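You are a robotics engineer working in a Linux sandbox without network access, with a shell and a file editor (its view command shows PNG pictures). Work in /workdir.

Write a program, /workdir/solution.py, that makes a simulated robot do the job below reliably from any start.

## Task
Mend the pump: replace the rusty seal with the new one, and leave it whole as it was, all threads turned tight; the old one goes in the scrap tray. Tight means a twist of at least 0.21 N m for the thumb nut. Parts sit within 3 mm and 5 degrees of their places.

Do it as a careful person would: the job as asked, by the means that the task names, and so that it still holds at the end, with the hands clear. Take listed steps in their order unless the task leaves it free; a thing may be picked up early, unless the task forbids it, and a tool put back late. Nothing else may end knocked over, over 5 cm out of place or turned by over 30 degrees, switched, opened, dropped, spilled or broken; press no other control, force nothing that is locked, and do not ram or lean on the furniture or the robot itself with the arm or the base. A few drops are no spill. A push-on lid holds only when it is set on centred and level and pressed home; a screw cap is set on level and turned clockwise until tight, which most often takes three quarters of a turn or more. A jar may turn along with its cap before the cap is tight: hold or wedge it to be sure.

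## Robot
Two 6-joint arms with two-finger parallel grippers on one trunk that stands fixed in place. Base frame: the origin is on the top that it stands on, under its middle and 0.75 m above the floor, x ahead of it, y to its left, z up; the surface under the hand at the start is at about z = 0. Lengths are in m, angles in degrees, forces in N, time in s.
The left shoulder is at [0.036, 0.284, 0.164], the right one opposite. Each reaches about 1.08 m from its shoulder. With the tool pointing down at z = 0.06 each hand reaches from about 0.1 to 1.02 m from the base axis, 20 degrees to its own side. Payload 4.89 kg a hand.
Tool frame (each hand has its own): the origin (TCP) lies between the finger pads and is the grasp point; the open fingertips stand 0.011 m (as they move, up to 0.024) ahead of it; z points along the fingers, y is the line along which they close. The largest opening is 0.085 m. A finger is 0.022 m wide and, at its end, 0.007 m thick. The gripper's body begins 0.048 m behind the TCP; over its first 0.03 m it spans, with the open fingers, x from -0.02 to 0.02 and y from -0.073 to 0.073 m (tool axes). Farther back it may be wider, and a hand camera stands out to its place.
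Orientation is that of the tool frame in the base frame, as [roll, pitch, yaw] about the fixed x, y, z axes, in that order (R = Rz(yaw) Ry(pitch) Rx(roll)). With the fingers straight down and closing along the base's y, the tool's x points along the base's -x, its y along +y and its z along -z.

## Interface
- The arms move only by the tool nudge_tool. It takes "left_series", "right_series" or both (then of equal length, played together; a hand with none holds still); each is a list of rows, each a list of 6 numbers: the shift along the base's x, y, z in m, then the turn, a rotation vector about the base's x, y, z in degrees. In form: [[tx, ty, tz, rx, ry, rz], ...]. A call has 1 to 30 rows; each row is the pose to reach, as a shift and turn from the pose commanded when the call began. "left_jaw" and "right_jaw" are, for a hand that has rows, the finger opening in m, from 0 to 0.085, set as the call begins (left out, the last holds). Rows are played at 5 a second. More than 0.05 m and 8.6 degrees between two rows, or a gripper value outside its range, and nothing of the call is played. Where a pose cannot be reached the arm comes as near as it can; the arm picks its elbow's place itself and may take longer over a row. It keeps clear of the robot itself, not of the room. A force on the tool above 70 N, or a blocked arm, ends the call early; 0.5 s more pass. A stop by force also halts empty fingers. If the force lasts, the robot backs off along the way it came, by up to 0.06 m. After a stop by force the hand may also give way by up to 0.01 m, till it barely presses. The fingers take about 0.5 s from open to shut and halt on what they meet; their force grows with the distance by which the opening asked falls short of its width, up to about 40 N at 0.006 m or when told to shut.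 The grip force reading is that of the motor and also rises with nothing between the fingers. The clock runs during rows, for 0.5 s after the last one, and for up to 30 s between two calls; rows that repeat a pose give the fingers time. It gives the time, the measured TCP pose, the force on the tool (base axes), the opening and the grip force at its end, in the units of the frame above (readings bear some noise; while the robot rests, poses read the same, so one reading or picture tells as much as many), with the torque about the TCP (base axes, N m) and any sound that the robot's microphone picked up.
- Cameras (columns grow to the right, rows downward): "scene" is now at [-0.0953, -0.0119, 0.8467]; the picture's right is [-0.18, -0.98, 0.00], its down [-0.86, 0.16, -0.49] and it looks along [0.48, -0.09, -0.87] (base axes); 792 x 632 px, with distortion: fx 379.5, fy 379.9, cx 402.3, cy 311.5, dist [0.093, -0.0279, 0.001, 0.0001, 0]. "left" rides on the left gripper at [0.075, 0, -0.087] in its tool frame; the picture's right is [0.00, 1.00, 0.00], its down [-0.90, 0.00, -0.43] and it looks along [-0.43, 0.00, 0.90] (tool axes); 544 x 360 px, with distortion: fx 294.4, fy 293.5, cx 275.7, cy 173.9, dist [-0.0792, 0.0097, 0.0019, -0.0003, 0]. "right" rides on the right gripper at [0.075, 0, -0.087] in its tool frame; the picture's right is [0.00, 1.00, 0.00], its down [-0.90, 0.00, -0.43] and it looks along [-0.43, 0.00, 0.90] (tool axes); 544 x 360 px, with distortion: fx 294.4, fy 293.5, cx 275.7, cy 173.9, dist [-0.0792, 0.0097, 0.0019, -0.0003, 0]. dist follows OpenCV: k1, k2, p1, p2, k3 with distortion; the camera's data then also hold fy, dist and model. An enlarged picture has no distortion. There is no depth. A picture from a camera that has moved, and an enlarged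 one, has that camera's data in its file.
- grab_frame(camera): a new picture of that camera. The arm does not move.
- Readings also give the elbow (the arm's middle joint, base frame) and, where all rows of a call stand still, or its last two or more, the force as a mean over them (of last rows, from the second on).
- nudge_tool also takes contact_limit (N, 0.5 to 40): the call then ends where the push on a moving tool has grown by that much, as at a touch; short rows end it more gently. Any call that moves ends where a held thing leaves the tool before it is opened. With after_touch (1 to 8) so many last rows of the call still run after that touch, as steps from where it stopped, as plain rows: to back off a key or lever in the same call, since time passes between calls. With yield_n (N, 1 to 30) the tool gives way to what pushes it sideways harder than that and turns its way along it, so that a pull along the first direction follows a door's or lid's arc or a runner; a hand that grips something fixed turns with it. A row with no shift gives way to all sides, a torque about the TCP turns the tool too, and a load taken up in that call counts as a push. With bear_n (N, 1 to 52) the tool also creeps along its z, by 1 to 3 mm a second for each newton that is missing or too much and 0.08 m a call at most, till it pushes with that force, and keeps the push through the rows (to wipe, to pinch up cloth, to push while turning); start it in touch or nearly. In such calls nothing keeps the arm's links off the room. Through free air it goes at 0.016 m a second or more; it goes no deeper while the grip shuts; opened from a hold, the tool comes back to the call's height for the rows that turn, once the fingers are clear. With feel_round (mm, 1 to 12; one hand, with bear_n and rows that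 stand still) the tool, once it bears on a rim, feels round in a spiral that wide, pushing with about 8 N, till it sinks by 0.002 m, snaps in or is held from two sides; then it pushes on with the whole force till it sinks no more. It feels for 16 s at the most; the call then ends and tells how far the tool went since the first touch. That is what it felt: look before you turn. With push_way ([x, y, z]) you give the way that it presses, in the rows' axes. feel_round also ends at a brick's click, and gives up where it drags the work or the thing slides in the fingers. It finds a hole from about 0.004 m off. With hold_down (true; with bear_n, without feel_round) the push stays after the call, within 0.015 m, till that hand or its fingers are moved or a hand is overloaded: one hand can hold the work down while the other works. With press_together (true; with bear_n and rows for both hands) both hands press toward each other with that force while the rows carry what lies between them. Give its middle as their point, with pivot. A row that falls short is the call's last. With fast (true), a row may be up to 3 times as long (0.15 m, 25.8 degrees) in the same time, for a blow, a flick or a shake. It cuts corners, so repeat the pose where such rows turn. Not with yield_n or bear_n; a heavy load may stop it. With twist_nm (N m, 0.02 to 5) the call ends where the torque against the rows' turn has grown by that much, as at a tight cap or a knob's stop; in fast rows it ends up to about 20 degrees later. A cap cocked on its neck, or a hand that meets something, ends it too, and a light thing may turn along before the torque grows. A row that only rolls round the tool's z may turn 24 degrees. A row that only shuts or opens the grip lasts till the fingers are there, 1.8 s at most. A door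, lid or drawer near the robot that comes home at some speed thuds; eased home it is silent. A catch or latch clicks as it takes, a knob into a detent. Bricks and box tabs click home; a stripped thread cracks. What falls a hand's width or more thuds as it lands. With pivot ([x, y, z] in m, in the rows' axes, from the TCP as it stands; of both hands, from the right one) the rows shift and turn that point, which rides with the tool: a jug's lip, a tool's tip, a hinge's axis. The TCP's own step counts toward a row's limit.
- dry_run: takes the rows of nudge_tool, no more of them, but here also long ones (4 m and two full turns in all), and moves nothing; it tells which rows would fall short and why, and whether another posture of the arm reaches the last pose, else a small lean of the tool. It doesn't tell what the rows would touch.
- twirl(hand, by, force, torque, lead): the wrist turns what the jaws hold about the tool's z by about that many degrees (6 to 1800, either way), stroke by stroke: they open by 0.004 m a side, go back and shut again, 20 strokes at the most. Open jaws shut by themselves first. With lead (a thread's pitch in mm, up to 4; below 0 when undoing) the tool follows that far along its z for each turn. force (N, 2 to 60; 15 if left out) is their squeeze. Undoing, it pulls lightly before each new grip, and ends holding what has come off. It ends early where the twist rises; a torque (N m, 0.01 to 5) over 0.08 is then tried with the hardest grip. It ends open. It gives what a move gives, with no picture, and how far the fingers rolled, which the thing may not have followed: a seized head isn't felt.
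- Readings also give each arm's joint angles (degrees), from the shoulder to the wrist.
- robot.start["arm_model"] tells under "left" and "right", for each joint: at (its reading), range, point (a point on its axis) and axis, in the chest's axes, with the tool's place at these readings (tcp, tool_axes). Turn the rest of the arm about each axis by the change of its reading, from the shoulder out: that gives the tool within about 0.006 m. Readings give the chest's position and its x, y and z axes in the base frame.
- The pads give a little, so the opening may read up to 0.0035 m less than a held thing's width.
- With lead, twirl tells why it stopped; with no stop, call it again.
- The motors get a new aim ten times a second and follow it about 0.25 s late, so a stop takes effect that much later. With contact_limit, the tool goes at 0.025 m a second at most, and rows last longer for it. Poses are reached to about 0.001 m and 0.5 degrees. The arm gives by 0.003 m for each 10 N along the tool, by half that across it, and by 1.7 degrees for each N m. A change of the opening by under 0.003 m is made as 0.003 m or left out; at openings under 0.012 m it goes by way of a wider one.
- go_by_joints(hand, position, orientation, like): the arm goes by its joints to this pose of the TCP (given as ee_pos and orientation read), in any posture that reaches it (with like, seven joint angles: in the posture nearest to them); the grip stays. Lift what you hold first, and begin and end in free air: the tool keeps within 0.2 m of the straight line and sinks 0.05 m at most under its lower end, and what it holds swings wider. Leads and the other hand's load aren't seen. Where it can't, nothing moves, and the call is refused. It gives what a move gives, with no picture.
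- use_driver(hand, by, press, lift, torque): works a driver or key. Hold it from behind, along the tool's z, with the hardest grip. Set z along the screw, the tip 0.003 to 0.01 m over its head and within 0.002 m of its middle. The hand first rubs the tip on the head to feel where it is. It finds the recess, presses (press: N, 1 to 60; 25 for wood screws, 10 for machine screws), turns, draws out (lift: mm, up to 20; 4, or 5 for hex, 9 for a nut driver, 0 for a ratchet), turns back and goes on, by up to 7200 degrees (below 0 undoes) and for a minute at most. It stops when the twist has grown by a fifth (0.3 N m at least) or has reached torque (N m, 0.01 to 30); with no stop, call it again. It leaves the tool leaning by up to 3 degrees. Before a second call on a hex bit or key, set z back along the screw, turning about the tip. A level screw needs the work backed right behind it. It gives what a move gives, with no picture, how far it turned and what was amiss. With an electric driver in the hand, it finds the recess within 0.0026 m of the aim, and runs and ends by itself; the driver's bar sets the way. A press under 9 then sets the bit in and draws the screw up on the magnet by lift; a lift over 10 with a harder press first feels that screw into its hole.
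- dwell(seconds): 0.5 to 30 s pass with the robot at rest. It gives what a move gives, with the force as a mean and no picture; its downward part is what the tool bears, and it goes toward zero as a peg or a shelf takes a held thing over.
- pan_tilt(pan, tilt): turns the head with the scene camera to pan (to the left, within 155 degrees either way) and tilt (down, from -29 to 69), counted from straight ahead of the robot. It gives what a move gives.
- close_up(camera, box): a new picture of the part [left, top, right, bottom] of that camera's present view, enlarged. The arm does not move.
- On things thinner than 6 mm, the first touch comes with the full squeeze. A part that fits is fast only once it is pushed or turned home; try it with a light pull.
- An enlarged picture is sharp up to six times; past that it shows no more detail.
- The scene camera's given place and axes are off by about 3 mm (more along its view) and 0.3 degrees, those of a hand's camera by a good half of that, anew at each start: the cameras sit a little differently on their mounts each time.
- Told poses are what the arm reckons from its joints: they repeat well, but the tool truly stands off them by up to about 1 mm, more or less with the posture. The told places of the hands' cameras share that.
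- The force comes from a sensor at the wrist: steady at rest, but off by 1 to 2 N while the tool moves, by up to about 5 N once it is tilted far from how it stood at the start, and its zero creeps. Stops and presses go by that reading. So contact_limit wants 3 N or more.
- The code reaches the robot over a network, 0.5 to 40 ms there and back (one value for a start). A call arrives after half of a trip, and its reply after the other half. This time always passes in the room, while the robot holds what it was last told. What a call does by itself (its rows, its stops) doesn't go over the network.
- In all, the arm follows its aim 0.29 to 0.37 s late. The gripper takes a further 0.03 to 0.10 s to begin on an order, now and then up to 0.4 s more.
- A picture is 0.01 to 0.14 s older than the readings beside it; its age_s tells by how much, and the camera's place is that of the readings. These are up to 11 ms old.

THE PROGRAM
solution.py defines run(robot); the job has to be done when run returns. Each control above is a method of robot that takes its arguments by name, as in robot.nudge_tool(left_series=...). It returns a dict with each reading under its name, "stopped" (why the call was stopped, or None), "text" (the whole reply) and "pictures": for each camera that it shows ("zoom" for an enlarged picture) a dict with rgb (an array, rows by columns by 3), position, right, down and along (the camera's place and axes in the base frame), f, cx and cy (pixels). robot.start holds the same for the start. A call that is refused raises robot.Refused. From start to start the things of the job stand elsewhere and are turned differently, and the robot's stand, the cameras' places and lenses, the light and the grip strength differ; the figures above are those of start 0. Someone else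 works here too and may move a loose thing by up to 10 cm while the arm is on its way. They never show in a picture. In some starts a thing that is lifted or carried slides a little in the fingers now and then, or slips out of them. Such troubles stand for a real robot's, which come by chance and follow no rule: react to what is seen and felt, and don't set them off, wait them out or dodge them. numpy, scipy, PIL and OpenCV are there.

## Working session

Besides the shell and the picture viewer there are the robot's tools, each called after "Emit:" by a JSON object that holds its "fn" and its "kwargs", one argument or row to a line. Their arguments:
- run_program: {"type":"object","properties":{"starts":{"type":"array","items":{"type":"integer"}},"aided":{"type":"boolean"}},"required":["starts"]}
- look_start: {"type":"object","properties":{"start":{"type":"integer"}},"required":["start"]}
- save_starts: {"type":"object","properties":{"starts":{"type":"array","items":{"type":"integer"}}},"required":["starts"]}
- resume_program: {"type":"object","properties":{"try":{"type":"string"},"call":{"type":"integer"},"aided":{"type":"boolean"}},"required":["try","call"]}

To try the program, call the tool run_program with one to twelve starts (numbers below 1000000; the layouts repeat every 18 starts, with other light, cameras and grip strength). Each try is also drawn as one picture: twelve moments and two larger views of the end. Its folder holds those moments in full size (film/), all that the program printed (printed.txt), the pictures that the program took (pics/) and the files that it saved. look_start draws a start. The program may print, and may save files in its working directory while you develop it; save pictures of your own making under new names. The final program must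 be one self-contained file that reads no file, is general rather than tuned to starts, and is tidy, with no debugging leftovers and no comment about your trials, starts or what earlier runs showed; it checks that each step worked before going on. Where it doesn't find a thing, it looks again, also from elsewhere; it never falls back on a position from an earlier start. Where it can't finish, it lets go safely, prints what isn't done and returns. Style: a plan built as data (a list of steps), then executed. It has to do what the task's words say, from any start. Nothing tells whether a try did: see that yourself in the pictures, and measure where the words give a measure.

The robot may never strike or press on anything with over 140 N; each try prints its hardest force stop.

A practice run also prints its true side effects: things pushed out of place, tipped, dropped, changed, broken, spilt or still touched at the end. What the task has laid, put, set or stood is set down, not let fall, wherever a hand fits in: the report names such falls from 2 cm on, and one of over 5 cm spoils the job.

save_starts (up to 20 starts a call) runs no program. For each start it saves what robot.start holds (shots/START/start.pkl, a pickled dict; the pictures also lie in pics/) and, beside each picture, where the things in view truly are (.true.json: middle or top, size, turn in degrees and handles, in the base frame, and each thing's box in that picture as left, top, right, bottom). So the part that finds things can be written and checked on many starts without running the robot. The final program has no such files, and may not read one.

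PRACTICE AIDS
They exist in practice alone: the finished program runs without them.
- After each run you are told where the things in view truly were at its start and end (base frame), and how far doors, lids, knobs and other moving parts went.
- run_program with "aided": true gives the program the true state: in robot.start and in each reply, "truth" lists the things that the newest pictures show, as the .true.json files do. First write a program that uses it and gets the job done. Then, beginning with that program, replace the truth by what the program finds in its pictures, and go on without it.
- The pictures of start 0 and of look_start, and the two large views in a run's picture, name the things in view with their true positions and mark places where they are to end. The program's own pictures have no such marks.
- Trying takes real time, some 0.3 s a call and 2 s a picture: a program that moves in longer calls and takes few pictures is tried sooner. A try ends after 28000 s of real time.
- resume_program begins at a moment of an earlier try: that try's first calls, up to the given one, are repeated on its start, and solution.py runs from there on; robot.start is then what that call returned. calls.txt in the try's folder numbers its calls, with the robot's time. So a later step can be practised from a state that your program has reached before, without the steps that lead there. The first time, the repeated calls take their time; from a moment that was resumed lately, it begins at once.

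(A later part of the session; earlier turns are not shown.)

Emit:
{"fn": "run_program", "kwargs": {
  "starts": [612,613,614,615,616,617,618,619,620,621,622,623],
  "aided": false
}}

```text
start 612: the program ran to its end; ended at 1284 s after 884 calls; force stops 0; side effects: none; picture: runs/022_start612/film.png
truly, at the start (base frame, m): new seal middle [0.097, -0.118, 0.006], turned -12.0 degrees; pump cover middle [0.154, 0.1, 0.176], turned -90.0 degrees; thumb nut middle [0.207, 0.1, 0.169], turned -90.0 degrees; thumb nut middle [0.114, 0.154, 0.169], turned -90.0 degrees; thumb nut middle [0.114, 0.046, 0.169], turned -90.0 degrees; pump scrap top [0.155, -0.23, 0.004], turned -90.0 degrees; leaflet middle [0.357, 0.308, 0.133], turned -88.0 degrees; spares box middle [0.505, -0.34, 0.035], turned -96.0 degrees
truly, at the end (base frame, m): diffuser plate middle [0.146, 0.1, 0.158], turned -90.0 degrees; pump cover middle [0.155, 0.1, 0.176], turned -90.0 degrees; shaft cap middle [0.145, 0.1, 0.165], turned -76.0 degrees; thumb nut middle [0.207, 0.1, 0.169], turned 96.0 degrees; thumb nut middle [0.114, 0.154, 0.169], turned 117.0 degrees; thumb nut middle [0.114, 0.046, 0.169], turned 66.0 degrees; rusty seal middle [0.16, -0.23, 0.01], turned -70.0 degrees; pump scrap top [0.155, -0.23, 0.004], turned -90.0 degrees; spares box middle [0.505, -0.34, 0.035], turned -96.0 degrees
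screw nut 1 tight: the nut 1 did not go into its place
The pump is mended.

start 613: the program ran to its end; ended at 1314 s after 869 calls; force stops 0; side effects: none; picture: runs/022_start613/film.png
truly, at the start (base frame, m): new seal middle [0.258, -0.127, 0.006], turned 113.0 degrees; diffuser plate middle [0.195, 0.05, 0.158], turned -90.0 degrees; pump cover middle [0.204, 0.05, 0.176], turned -90.0 degrees; shaft cap middle [0.195, 0.05, 0.165], turned -90.0 degrees; thumb nut middle [0.257, 0.05, 0.169], turned -90.0 degrees; thumb nut middle [0.164, -0.004, 0.169], turned -90.0 degrees; pump scrap top [0.205, -0.28, 0.004], turned -90.0 degrees; leaflet middle [0.43, 0.355, 0.133], turned -91.0 degrees; spare pump motor middle [0.196, 0.039, 0.09], turned -90.0 degrees
truly, at the end (base frame, m): diffuser plate middle [0.195, 0.05, 0.158], turned -90.0 degrees; pump cover middle [0.204, 0.05, 0.176], turned -90.0 degrees; shaft cap middle [0.195, 0.05, 0.165], turned -90.0 degrees; thumb nut middle [0.257, 0.05, 0.169], turned 86.0 degrees; thumb nut middle [0.164, 0.103, 0.169], turned 121.0 degrees; thumb nut middle [0.164, -0.004, 0.169], turned 86.0 degrees; rusty seal middle [0.208, -0.282, 0.01], turned -70.0 degrees; pump scrap top [0.205, -0.28, 0.004], turned -90.0 degrees
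screw nut 2 tight: the nut 2 is not where it was
The pump is mended.

start 614: the program ran to its end; ended at 1213 s after 805 calls; force stops 0; side effects: none; picture: runs/022_start614/film.png
truly, at the start (base frame, m): new seal middle [0.087, 0.171, 0.006], turned -123.0 degrees; pump cover middle [0.204, 0.1, 0.176], turned -90.0 degrees; thumb nut middle [0.257, 0.1, 0.169], turned -90.0 degrees; thumb nut middle [0.164, 0.154, 0.169], turned -90.0 degrees; thumb nut middle [0.164, 0.046, 0.169], turned -90.0 degrees; pump scrap top [0.167, -0.083, 0.004], turned -123.0 degrees; spare pump motor middle [0.196, 0.089, 0.09], turned -90.0 degrees; leaflet middle [0.422, 0.36, 0.133], turned -94.0 degrees; scrap tray middle [0.167, -0.083, 0.014], turned -123.0 degrees
truly, at the end (base frame, m): diffuser plate middle [0.195, 0.101, 0.158], turned -90.0 degrees; pump cover middle [0.204, 0.1, 0.176], turned -90.0 degrees; shaft cap middle [0.195, 0.1, 0.165], turned -91.0 degrees; thumb nut middle [0.257, 0.1, 0.169], turned 92.0 degrees; thumb nut middle [0.164, 0.154, 0.169], turned 113.0 degrees; thumb nut middle [0.164, 0.046, 0.169], turned 90.0 degrees; rusty seal middle [0.171, -0.082, 0.01], turned -90.0 degrees; pump scrap top [0.167, -0.083, 0.004], turned -123.0 degrees
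The pump is mended.

start 615: the program ran to its end; ended at 1379 s after 917 calls; force stops 0; side effects: none; picture: runs/022_start615/film.png
truly, at the start (base frame, m): new seal middle [0.344, 0.208, 0.006], turned 106.0 degrees; pump cover middle [0.204, 0.15, 0.176], turned -90.0 degrees; thumb nut middle [0.257, 0.15, 0.169], turned -90.0 degrees; thumb nut middle [0.164, 0.204, 0.169], turned -90.0 degrees; thumb nut middle [0.164, 0.096, 0.169], turned -90.0 degrees; pump scrap top [0.089, -0.119, 0.004], turned 14.0 degrees; leaflet middle [0.5, 0.313, 0.133], turned -89.0 degrees
truly, at the end (base frame, m): new seal middle [0.195, 0.15, 0.131], turned 121.0 degrees; diffuser plate middle [0.196, 0.15, 0.158], turned -90.0 degrees; pump cover middle [0.205, 0.15, 0.176], turned -90.0 degrees; shaft cap middle [0.195, 0.15, 0.165], turned -90.0 degrees; thumb nut middle [0.257, 0.15, 0.169], turned 94.0 degrees; thumb nut middle [0.164, 0.204, 0.169], turned 114.0 degrees; thumb nut middle [0.164, 0.096, 0.169], turned 55.0 degrees; rusty seal middle [0.09, -0.118, 0.01], turned -90.0 degrees
take off the cover: the cover slipped out of the fingers
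fit the impeller: the impeller is not where it was
The pump is mended.

start 616: the program ran to its end; ended at 1233 s after 804 calls; force stops 0; side effects: none; picture: runs/022_start616/film.png
truly, at the start (base frame, m): new seal middle [0.258, -0.096, 0.006], turned 155.0 degrees; diffuser plate middle [0.195, 0.1, 0.158], turned -90.0 degrees; pump cover middle [0.204, 0.1, 0.176], turned -90.0 degrees; shaft cap middle [0.195, 0.1, 0.165], turned -90.0 degrees; thumb nut middle [0.257, 0.1, 0.169], turned -90.0 degrees; thumb nut middle [0.164, 0.154, 0.169], turned -90.0 degrees; thumb nut middle [0.164, 0.046, 0.169], turned -90.0 degrees; pump scrap top [0.205, -0.23, 0.004], turned -90.0 degrees; leaflet middle [0.466, 0.287, 0.133], turned -71.0 degrees; spares box middle [0.555, -0.34, 0.035], turned -96.0 degrees
truly, at the end (base frame, m): diffuser plate middle [0.195, 0.1, 0.158], turned -90.0 degrees; pump cover middle [0.205, 0.1, 0.176], turned -90.0 degrees; shaft cap middle [0.195, 0.1, 0.165], turned -90.0 degrees; thumb nut middle [0.257, 0.1, 0.169], turned 93.0 degrees; thumb nut middle [0.164, 0.154, 0.169], turned 115.0 degrees; thumb nut middle [0.164, 0.046, 0.169], turned 103.0 degrees; rusty seal middle [0.221, -0.23, 0.01], turned -90.0 degrees; pump scrap top [0.205, -0.23, 0.004], turned -90.0 degrees; scrap tray middle [0.205, -0.23, 0.014], turned -90.0 degrees
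The pump is mended.

start 617: the program ran to its end; ended at 1286 s after 908 calls; force stops 0; side effects: none; picture: runs/022_start617/film.png
truly, at the start (base frame, m): new seal middle [0.031, -0.206, 0.006], turned -1.0 degrees; diffuser plate middle [0.195, 0.1, 0.158], turned -90.0 degrees; pump cover middle [0.204, 0.1, 0.176], turned -90.0 degrees; shaft cap middle [0.195, 0.1, 0.165], turned -90.0 degrees; thumb nut middle [0.257, 0.1, 0.169], turned -90.0 degrees; thumb nut middle [0.164, 0.154, 0.169], turned -90.0 degrees; thumb nut middle [0.164, 0.046, 0.169], turned -90.0 degrees; pump scrap top [0.215, -0.095, 0.004], turned -32.0 degrees; leaflet middle [0.467, 0.293, 0.133], turned -88.0 degrees
truly, at the end (base frame, m): diffuser plate middle [0.196, 0.1, 0.158], turned -90.0 degrees; pump cover middle [0.204, 0.1, 0.176], turned -90.0 degrees; shaft cap middle [0.195, 0.1, 0.165], turned -81.0 degrees; thumb nut middle [0.257, 0.1, 0.169], turned 111.0 degrees; thumb nut middle [0.164, 0.154, 0.169], turned 120.0 degrees; thumb nut middle [0.164, 0.046, 0.169], turned 79.0 degrees; rusty seal middle [0.219, -0.094, 0.01], turned -90.0 degrees; pump scrap top [0.215, -0.095, 0.004], turned -32.0 degrees
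unscrew nut 1: the nut 1 slipped out of the fingers
The pump is mended.

start 618: the program ran to its end; ended at 1229 s after 810 calls; force stops 0; side effects: none; picture: runs/022_start618/film.png
truly, at the start (base frame, m): new seal middle [0.265, -0.06, 0.006], turned 152.0 degrees; pump cover middle [0.204, 0.1, 0.176], turned -90.0 degrees; shaft cap middle [0.195, 0.1, 0.165], turned -90.0 degrees; thumb nut middle [0.257, 0.1, 0.169], turned -90.0 degrees; thumb nut middle [0.164, 0.154, 0.169], turned -90.0 degrees; thumb nut middle [0.164, 0.046, 0.169], turned -90.0 degrees; pump scrap top [0.205, -0.23, 0.004], turned -90.0 degrees; leaflet middle [0.454, 0.359, 0.133], turned -92.0 degrees
truly, at the end (base frame, m): diffuser plate middle [0.195, 0.101, 0.158], turned -90.0 degrees; pump cover middle [0.204, 0.101, 0.176], turned -90.0 degrees; shaft cap middle [0.195, 0.1, 0.165], turned -90.0 degrees; thumb nut middle [0.257, 0.1, 0.169], turned 84.0 degrees; thumb nut middle [0.164, 0.154, 0.169], turned 113.0 degrees; thumb nut middle [0.164, 0.046, 0.169], turned 100.0 degrees; rusty seal middle [0.222, -0.229, 0.01], turned -90.0 degrees; pump scrap top [0.205, -0.23, 0.004], turned -90.0 degrees; scrap tray middle [0.205, -0.23, 0.014], turned -90.0 degrees
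The pump is mended.

start 619: the program ran to its end; ended at 1343 s after 868 calls; force stops 0; side effects: none; picture: runs/022_start619/film.png
truly, at the start (base frame, m): new seal middle [0.064, -0.064, 0.006], turned 81.0 degrees; diffuser plate middle [0.195, 0.1, 0.158], turned -90.0 degrees; pump cover middle [0.204, 0.1, 0.176], turned -90.0 degrees; shaft cap middle [0.195, 0.1, 0.165], turned -90.0 degrees; thumb nut middle [0.257, 0.1, 0.169], turned -90.0 degrees; thumb nut middle [0.164, 0.154, 0.169], turned -90.0 degrees; thumb nut middle [0.164, 0.046, 0.169], turned -90.0 degrees; pump scrap top [0.205, -0.23, 0.004], turned -90.0 degrees; leaflet middle [0.46, 0.359, 0.133], turned -75.0 degrees; spares box middle [0.555, -0.34, 0.035], turned -96.0 degrees
truly, at the end (base frame, m): diffuser plate middle [0.195, 0.1, 0.158], turned -90.0 degrees; pump cover middle [0.204, 0.101, 0.176], turned -90.0 degrees; shaft cap middle [0.195, 0.1, 0.165], turned -90.0 degrees; thumb nut middle [0.257, 0.1, 0.169], turned 86.0 degrees; thumb nut middle [0.164, 0.154, 0.169], turned 113.0 degrees; thumb nut middle [0.164, 0.046, 0.169], turned 86.0 degrees; rusty seal middle [0.221, -0.23, 0.01], turned -90.0 degrees; pump scrap top [0.205, -0.23, 0.004], turned -90.0 degrees; scrap tray middle [0.205, -0.23, 0.014], turned -90.0 degrees
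The pump is mended.

start 620: the program ran to its end; ended at 1204 s after 805 calls; force stops 0; side effects: none; picture: runs/022_start620/film.png
truly, at the start (base frame, m): new seal middle [0.209, -0.073, 0.006], turned 122.0 degrees; pump cover middle [0.204, 0.1, 0.176], turned -90.0 degrees; shaft cap middle [0.195, 0.1, 0.165], turned -90.0 degrees; thumb nut middle [0.257, 0.1, 0.169], turned -90.0 degrees; thumb nut middle [0.164, 0.154, 0.169], turned -90.0 degrees; thumb nut middle [0.164, 0.046, 0.169], turned -90.0 degrees; pump scrap top [0.205, -0.23, 0.004], turned -90.0 degrees; spares box middle [0.555, -0.34, 0.035], turned -96.0 degrees
truly, at the end (base frame, m): diffuser plate middle [0.196, 0.099, 0.158], turned -90.0 degrees; pump cover middle [0.205, 0.1, 0.176], turned -90.0 degrees; shaft cap middle [0.195, 0.1, 0.165], turned -90.0 degrees; thumb nut middle [0.257, 0.1, 0.169], turned 84.0 degrees; thumb nut middle [0.164, 0.153, 0.169], turned 116.0 degrees; thumb nut middle [0.164, 0.046, 0.169], turned 98.0 degrees; rusty seal middle [0.225, -0.23, 0.01], turned -90.0 degrees; pump scrap top [0.205, -0.23, 0.004], turned -90.0 degrees; scrap tray middle [0.205, -0.23, 0.014], turned -90.0 degrees
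The pump is mended.

start 621: the program ran to its end; ended at 1372 s after 918 calls; force stops 0; side effects: none; picture: runs/022_start621/film.png
truly, at the start (base frame, m): new seal middle [0.079, -0.116, 0.006], turned -50.0 degrees; pump cover middle [0.204, 0.1, 0.176], turned -90.0 degrees; shaft cap middle [0.195, 0.1, 0.165], turned -90.0 degrees; thumb nut middle [0.257, 0.1, 0.169], turned -90.0 degrees; thumb nut middle [0.164, 0.154, 0.169], turned -90.0 degrees; thumb nut middle [0.164, 0.046, 0.169], turned -90.0 degrees; pump scrap top [0.205, -0.23, 0.004], turned -90.0 degrees; leaflet middle [0.526, 0.34, 0.133], turned -89.0 degrees; spares box middle [0.555, -0.34, 0.035], turned -96.0 degrees; spare pump motor middle [0.196, 0.089, 0.09], turned -90.0 degrees
truly, at the end (base frame, m): diffuser plate middle [0.196, 0.1, 0.158], turned -91.0 degrees; pump cover middle [0.204, 0.1, 0.176], turned -90.0 degrees; shaft cap middle [0.195, 0.1, 0.165], turned -90.0 degrees; thumb nut middle [0.257, 0.1, 0.169], turned 83.0 degrees; thumb nut middle [0.164, 0.154, 0.169], turned 106.0 degrees; thumb nut middle [0.164, 0.046, 0.169], turned 97.0 degrees; rusty seal middle [0.222, -0.23, 0.01], turned -90.0 degrees; pump scrap top [0.205, -0.23, 0.004], turned -90.0 degrees; scrap tray middle [0.205, -0.23, 0.014], turned -90.0 degrees
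take out the diffuser: the diffuser slipped out of the fingers
fit the impeller: the impeller is not where it was
The pump is mended.

start 622: the program ran to its end; ended at 1281 s after 851 calls; force stops 0; side effects: none; picture: runs/022_start622/film.png
truly, at the start (base frame, m): new seal middle [0.211, -0.228, 0.006], turned -67.0 degrees; diffuser plate middle [0.195, 0.1, 0.158], turned -90.0 degrees; pump cover middle [0.204, 0.1, 0.176], turned -90.0 degrees; shaft cap middle [0.195, 0.1, 0.165], turned -90.0 degrees; thumb nut middle [0.257, 0.1, 0.169], turned -90.0 degrees; thumb nut middle [0.164, 0.154, 0.169], turned -90.0 degrees; thumb nut middle [0.164, 0.046, 0.169], turned -90.0 degrees; pump scrap top [0.201, -0.108, 0.004], turned 179.0 degrees; leaflet middle [0.482, 0.39, 0.133], turned -90.0 degrees
truly, at the end (base frame, m): diffuser plate middle [0.196, 0.1, 0.158], turned -90.0 degrees; pump cover middle [0.204, 0.1, 0.176], turned -90.0 degrees; shaft cap middle [0.195, 0.1, 0.165], turned -89.0 degrees; thumb nut middle [0.257, 0.1, 0.169], turned 92.0 degrees; thumb nut middle [0.164, 0.154, 0.169], turned 114.0 degrees; thumb nut middle [0.164, 0.046, 0.169], turned 101.0 degrees; rusty seal middle [0.202, -0.11, 0.01], turned -90.0 degrees; pump scrap top [0.201, -0.108, 0.004], turned 179.0 degrees
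The pump is mended.

start 623: the program ran to its end; ended at 1271 s after 819 calls; force stops 0; side effects: none; picture: runs/022_start623/film.png
truly, at the start (base frame, m): new seal middle [0.385, 0.012, 0.006], turned 63.0 degrees; pump cover middle [0.154, 0.05, 0.176], turned -90.0 degrees; thumb nut middle [0.207, 0.05, 0.169], turned -90.0 degrees; thumb nut middle [0.114, 0.104, 0.169], turned -90.0 degrees; thumb nut middle [0.114, -0.004, 0.169], turned -90.0 degrees; leaflet middle [0.374, 0.328, 0.133], turned -91.0 degrees
truly, at the end (base frame, m): new seal middle [0.145, 0.05, 0.131], turned 64.0 degrees; diffuser plate middle [0.146, 0.051, 0.158], turned -90.0 degrees; pump cover middle [0.154, 0.051, 0.176], turned -90.0 degrees; shaft cap middle [0.145, 0.05, 0.165], turned -90.0 degrees; thumb nut middle [0.207, 0.05, 0.169], turned 90.0 degrees; thumb nut middle [0.114, 0.104, 0.169], turned 113.0 degrees; thumb nut middle [0.114, -0.004, 0.169], turned 66.0 degrees
The pump is mended.
```

```bash
cd /workdir; cat dev/lasttray.py; python dev/lasttray.py 022; cmp solution.py /tmp/solution_019.py && cmp solution.py runs/022_start623/solution.py && echo same
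```

```text
import glob,sys,cv2; sys.path.insert(0,'/workdir/dev'); from mont import mont
ims=[]
for r in sorted(glob.glob('/workdir/runs/%s_*'%sys.argv[1])):
    f=sorted(glob.glob(r+'/pics/*right.png'),key=lambda f:int(f.split('/')[-1].split('_')[0]))[-2]; im=cv2.imread(f); cv2.putText(im,r[-3:],(5,25),0,0.9,(255,255,255),2); ims.append(cv2.resize(im,(408,270),interpolation=cv2.INTER_AREA))
mont(ims,3)
same
```

View /workdir/runs/022_start623/film.png

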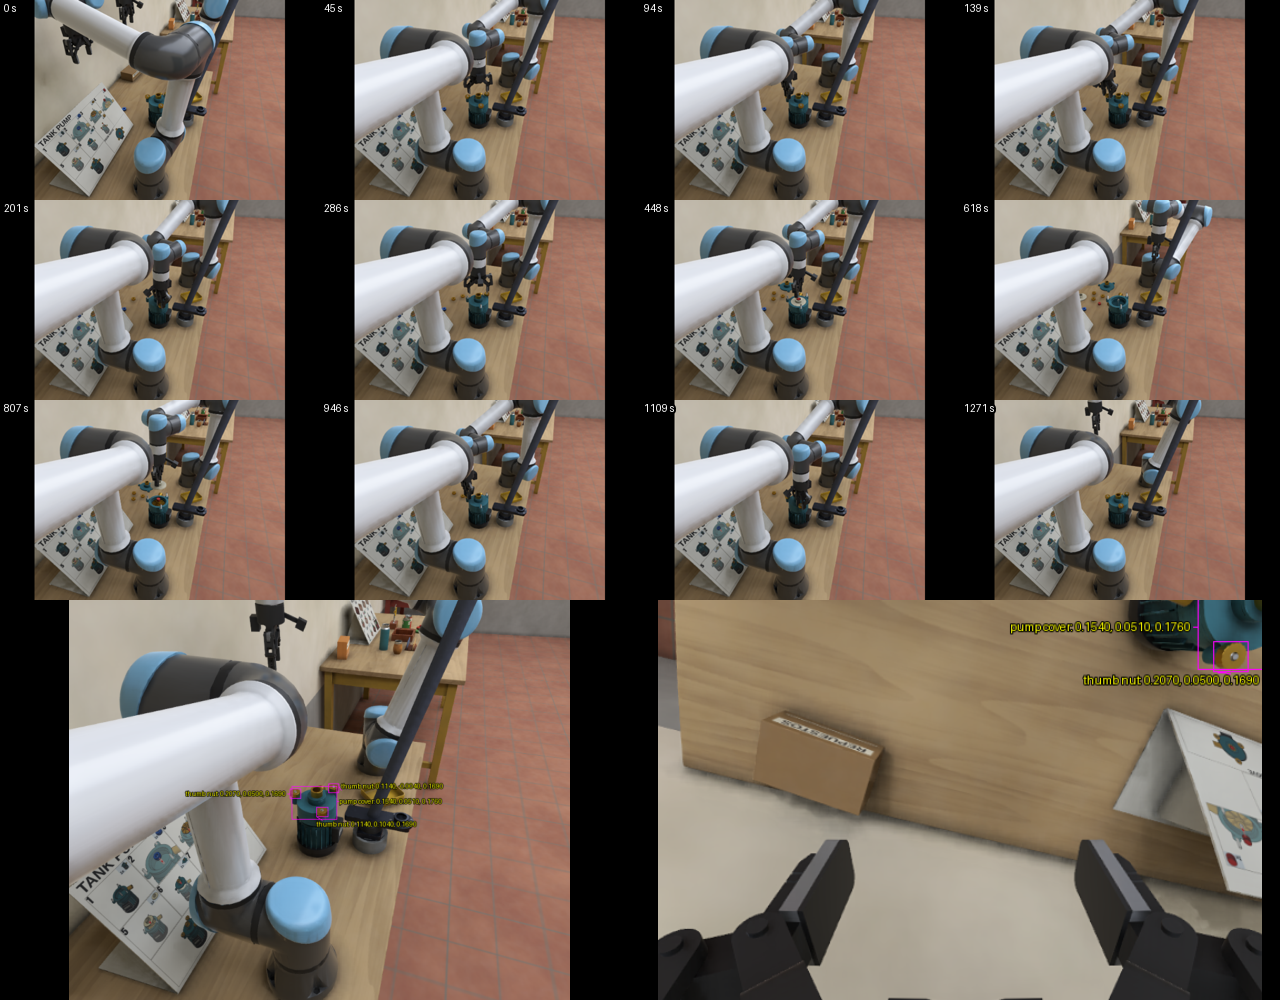

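View /workdir/v/a.png

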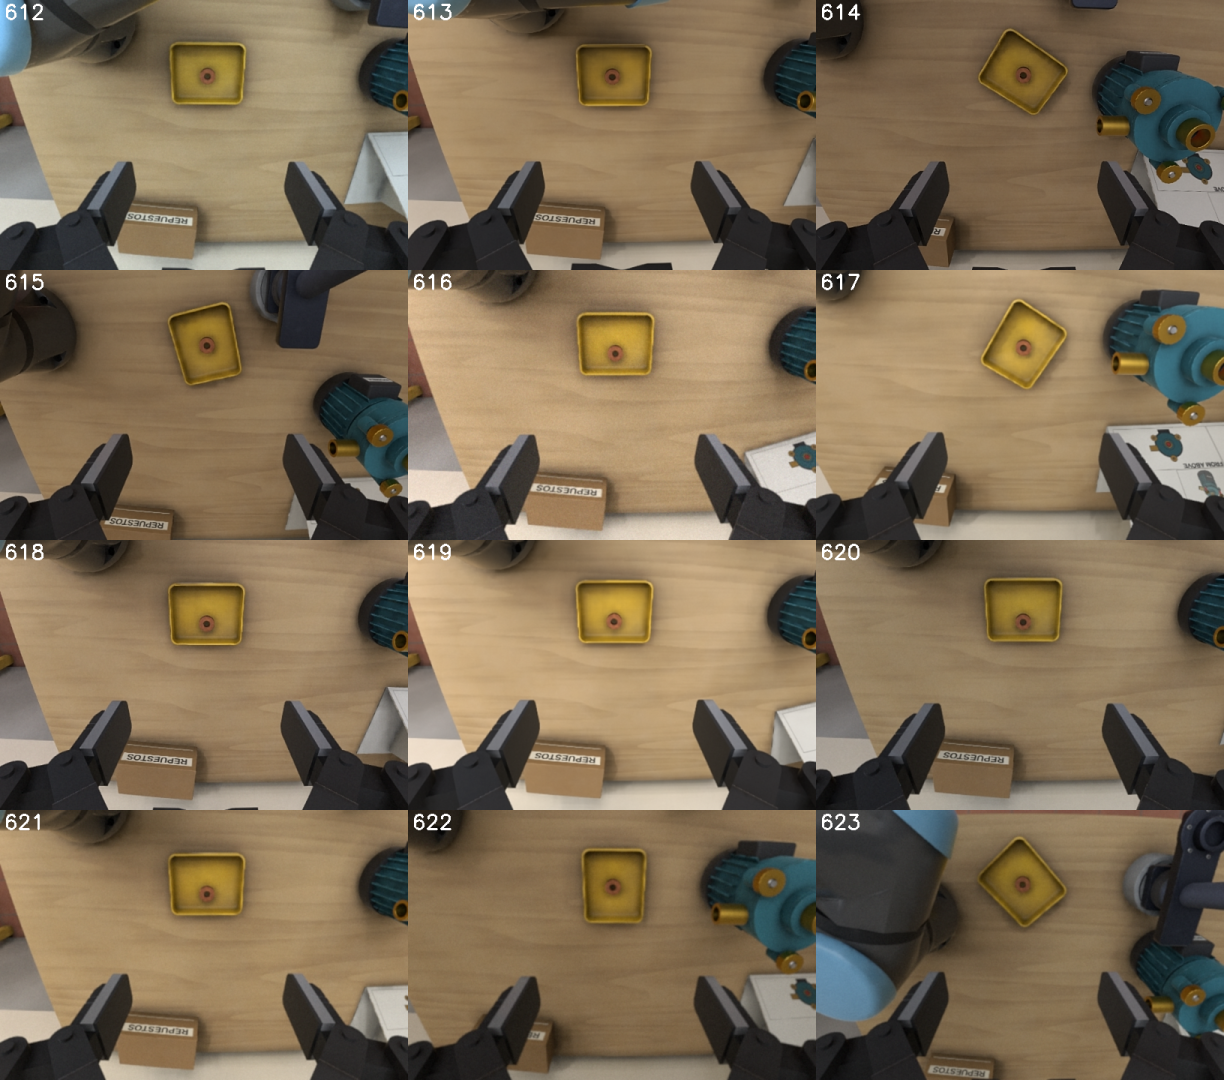

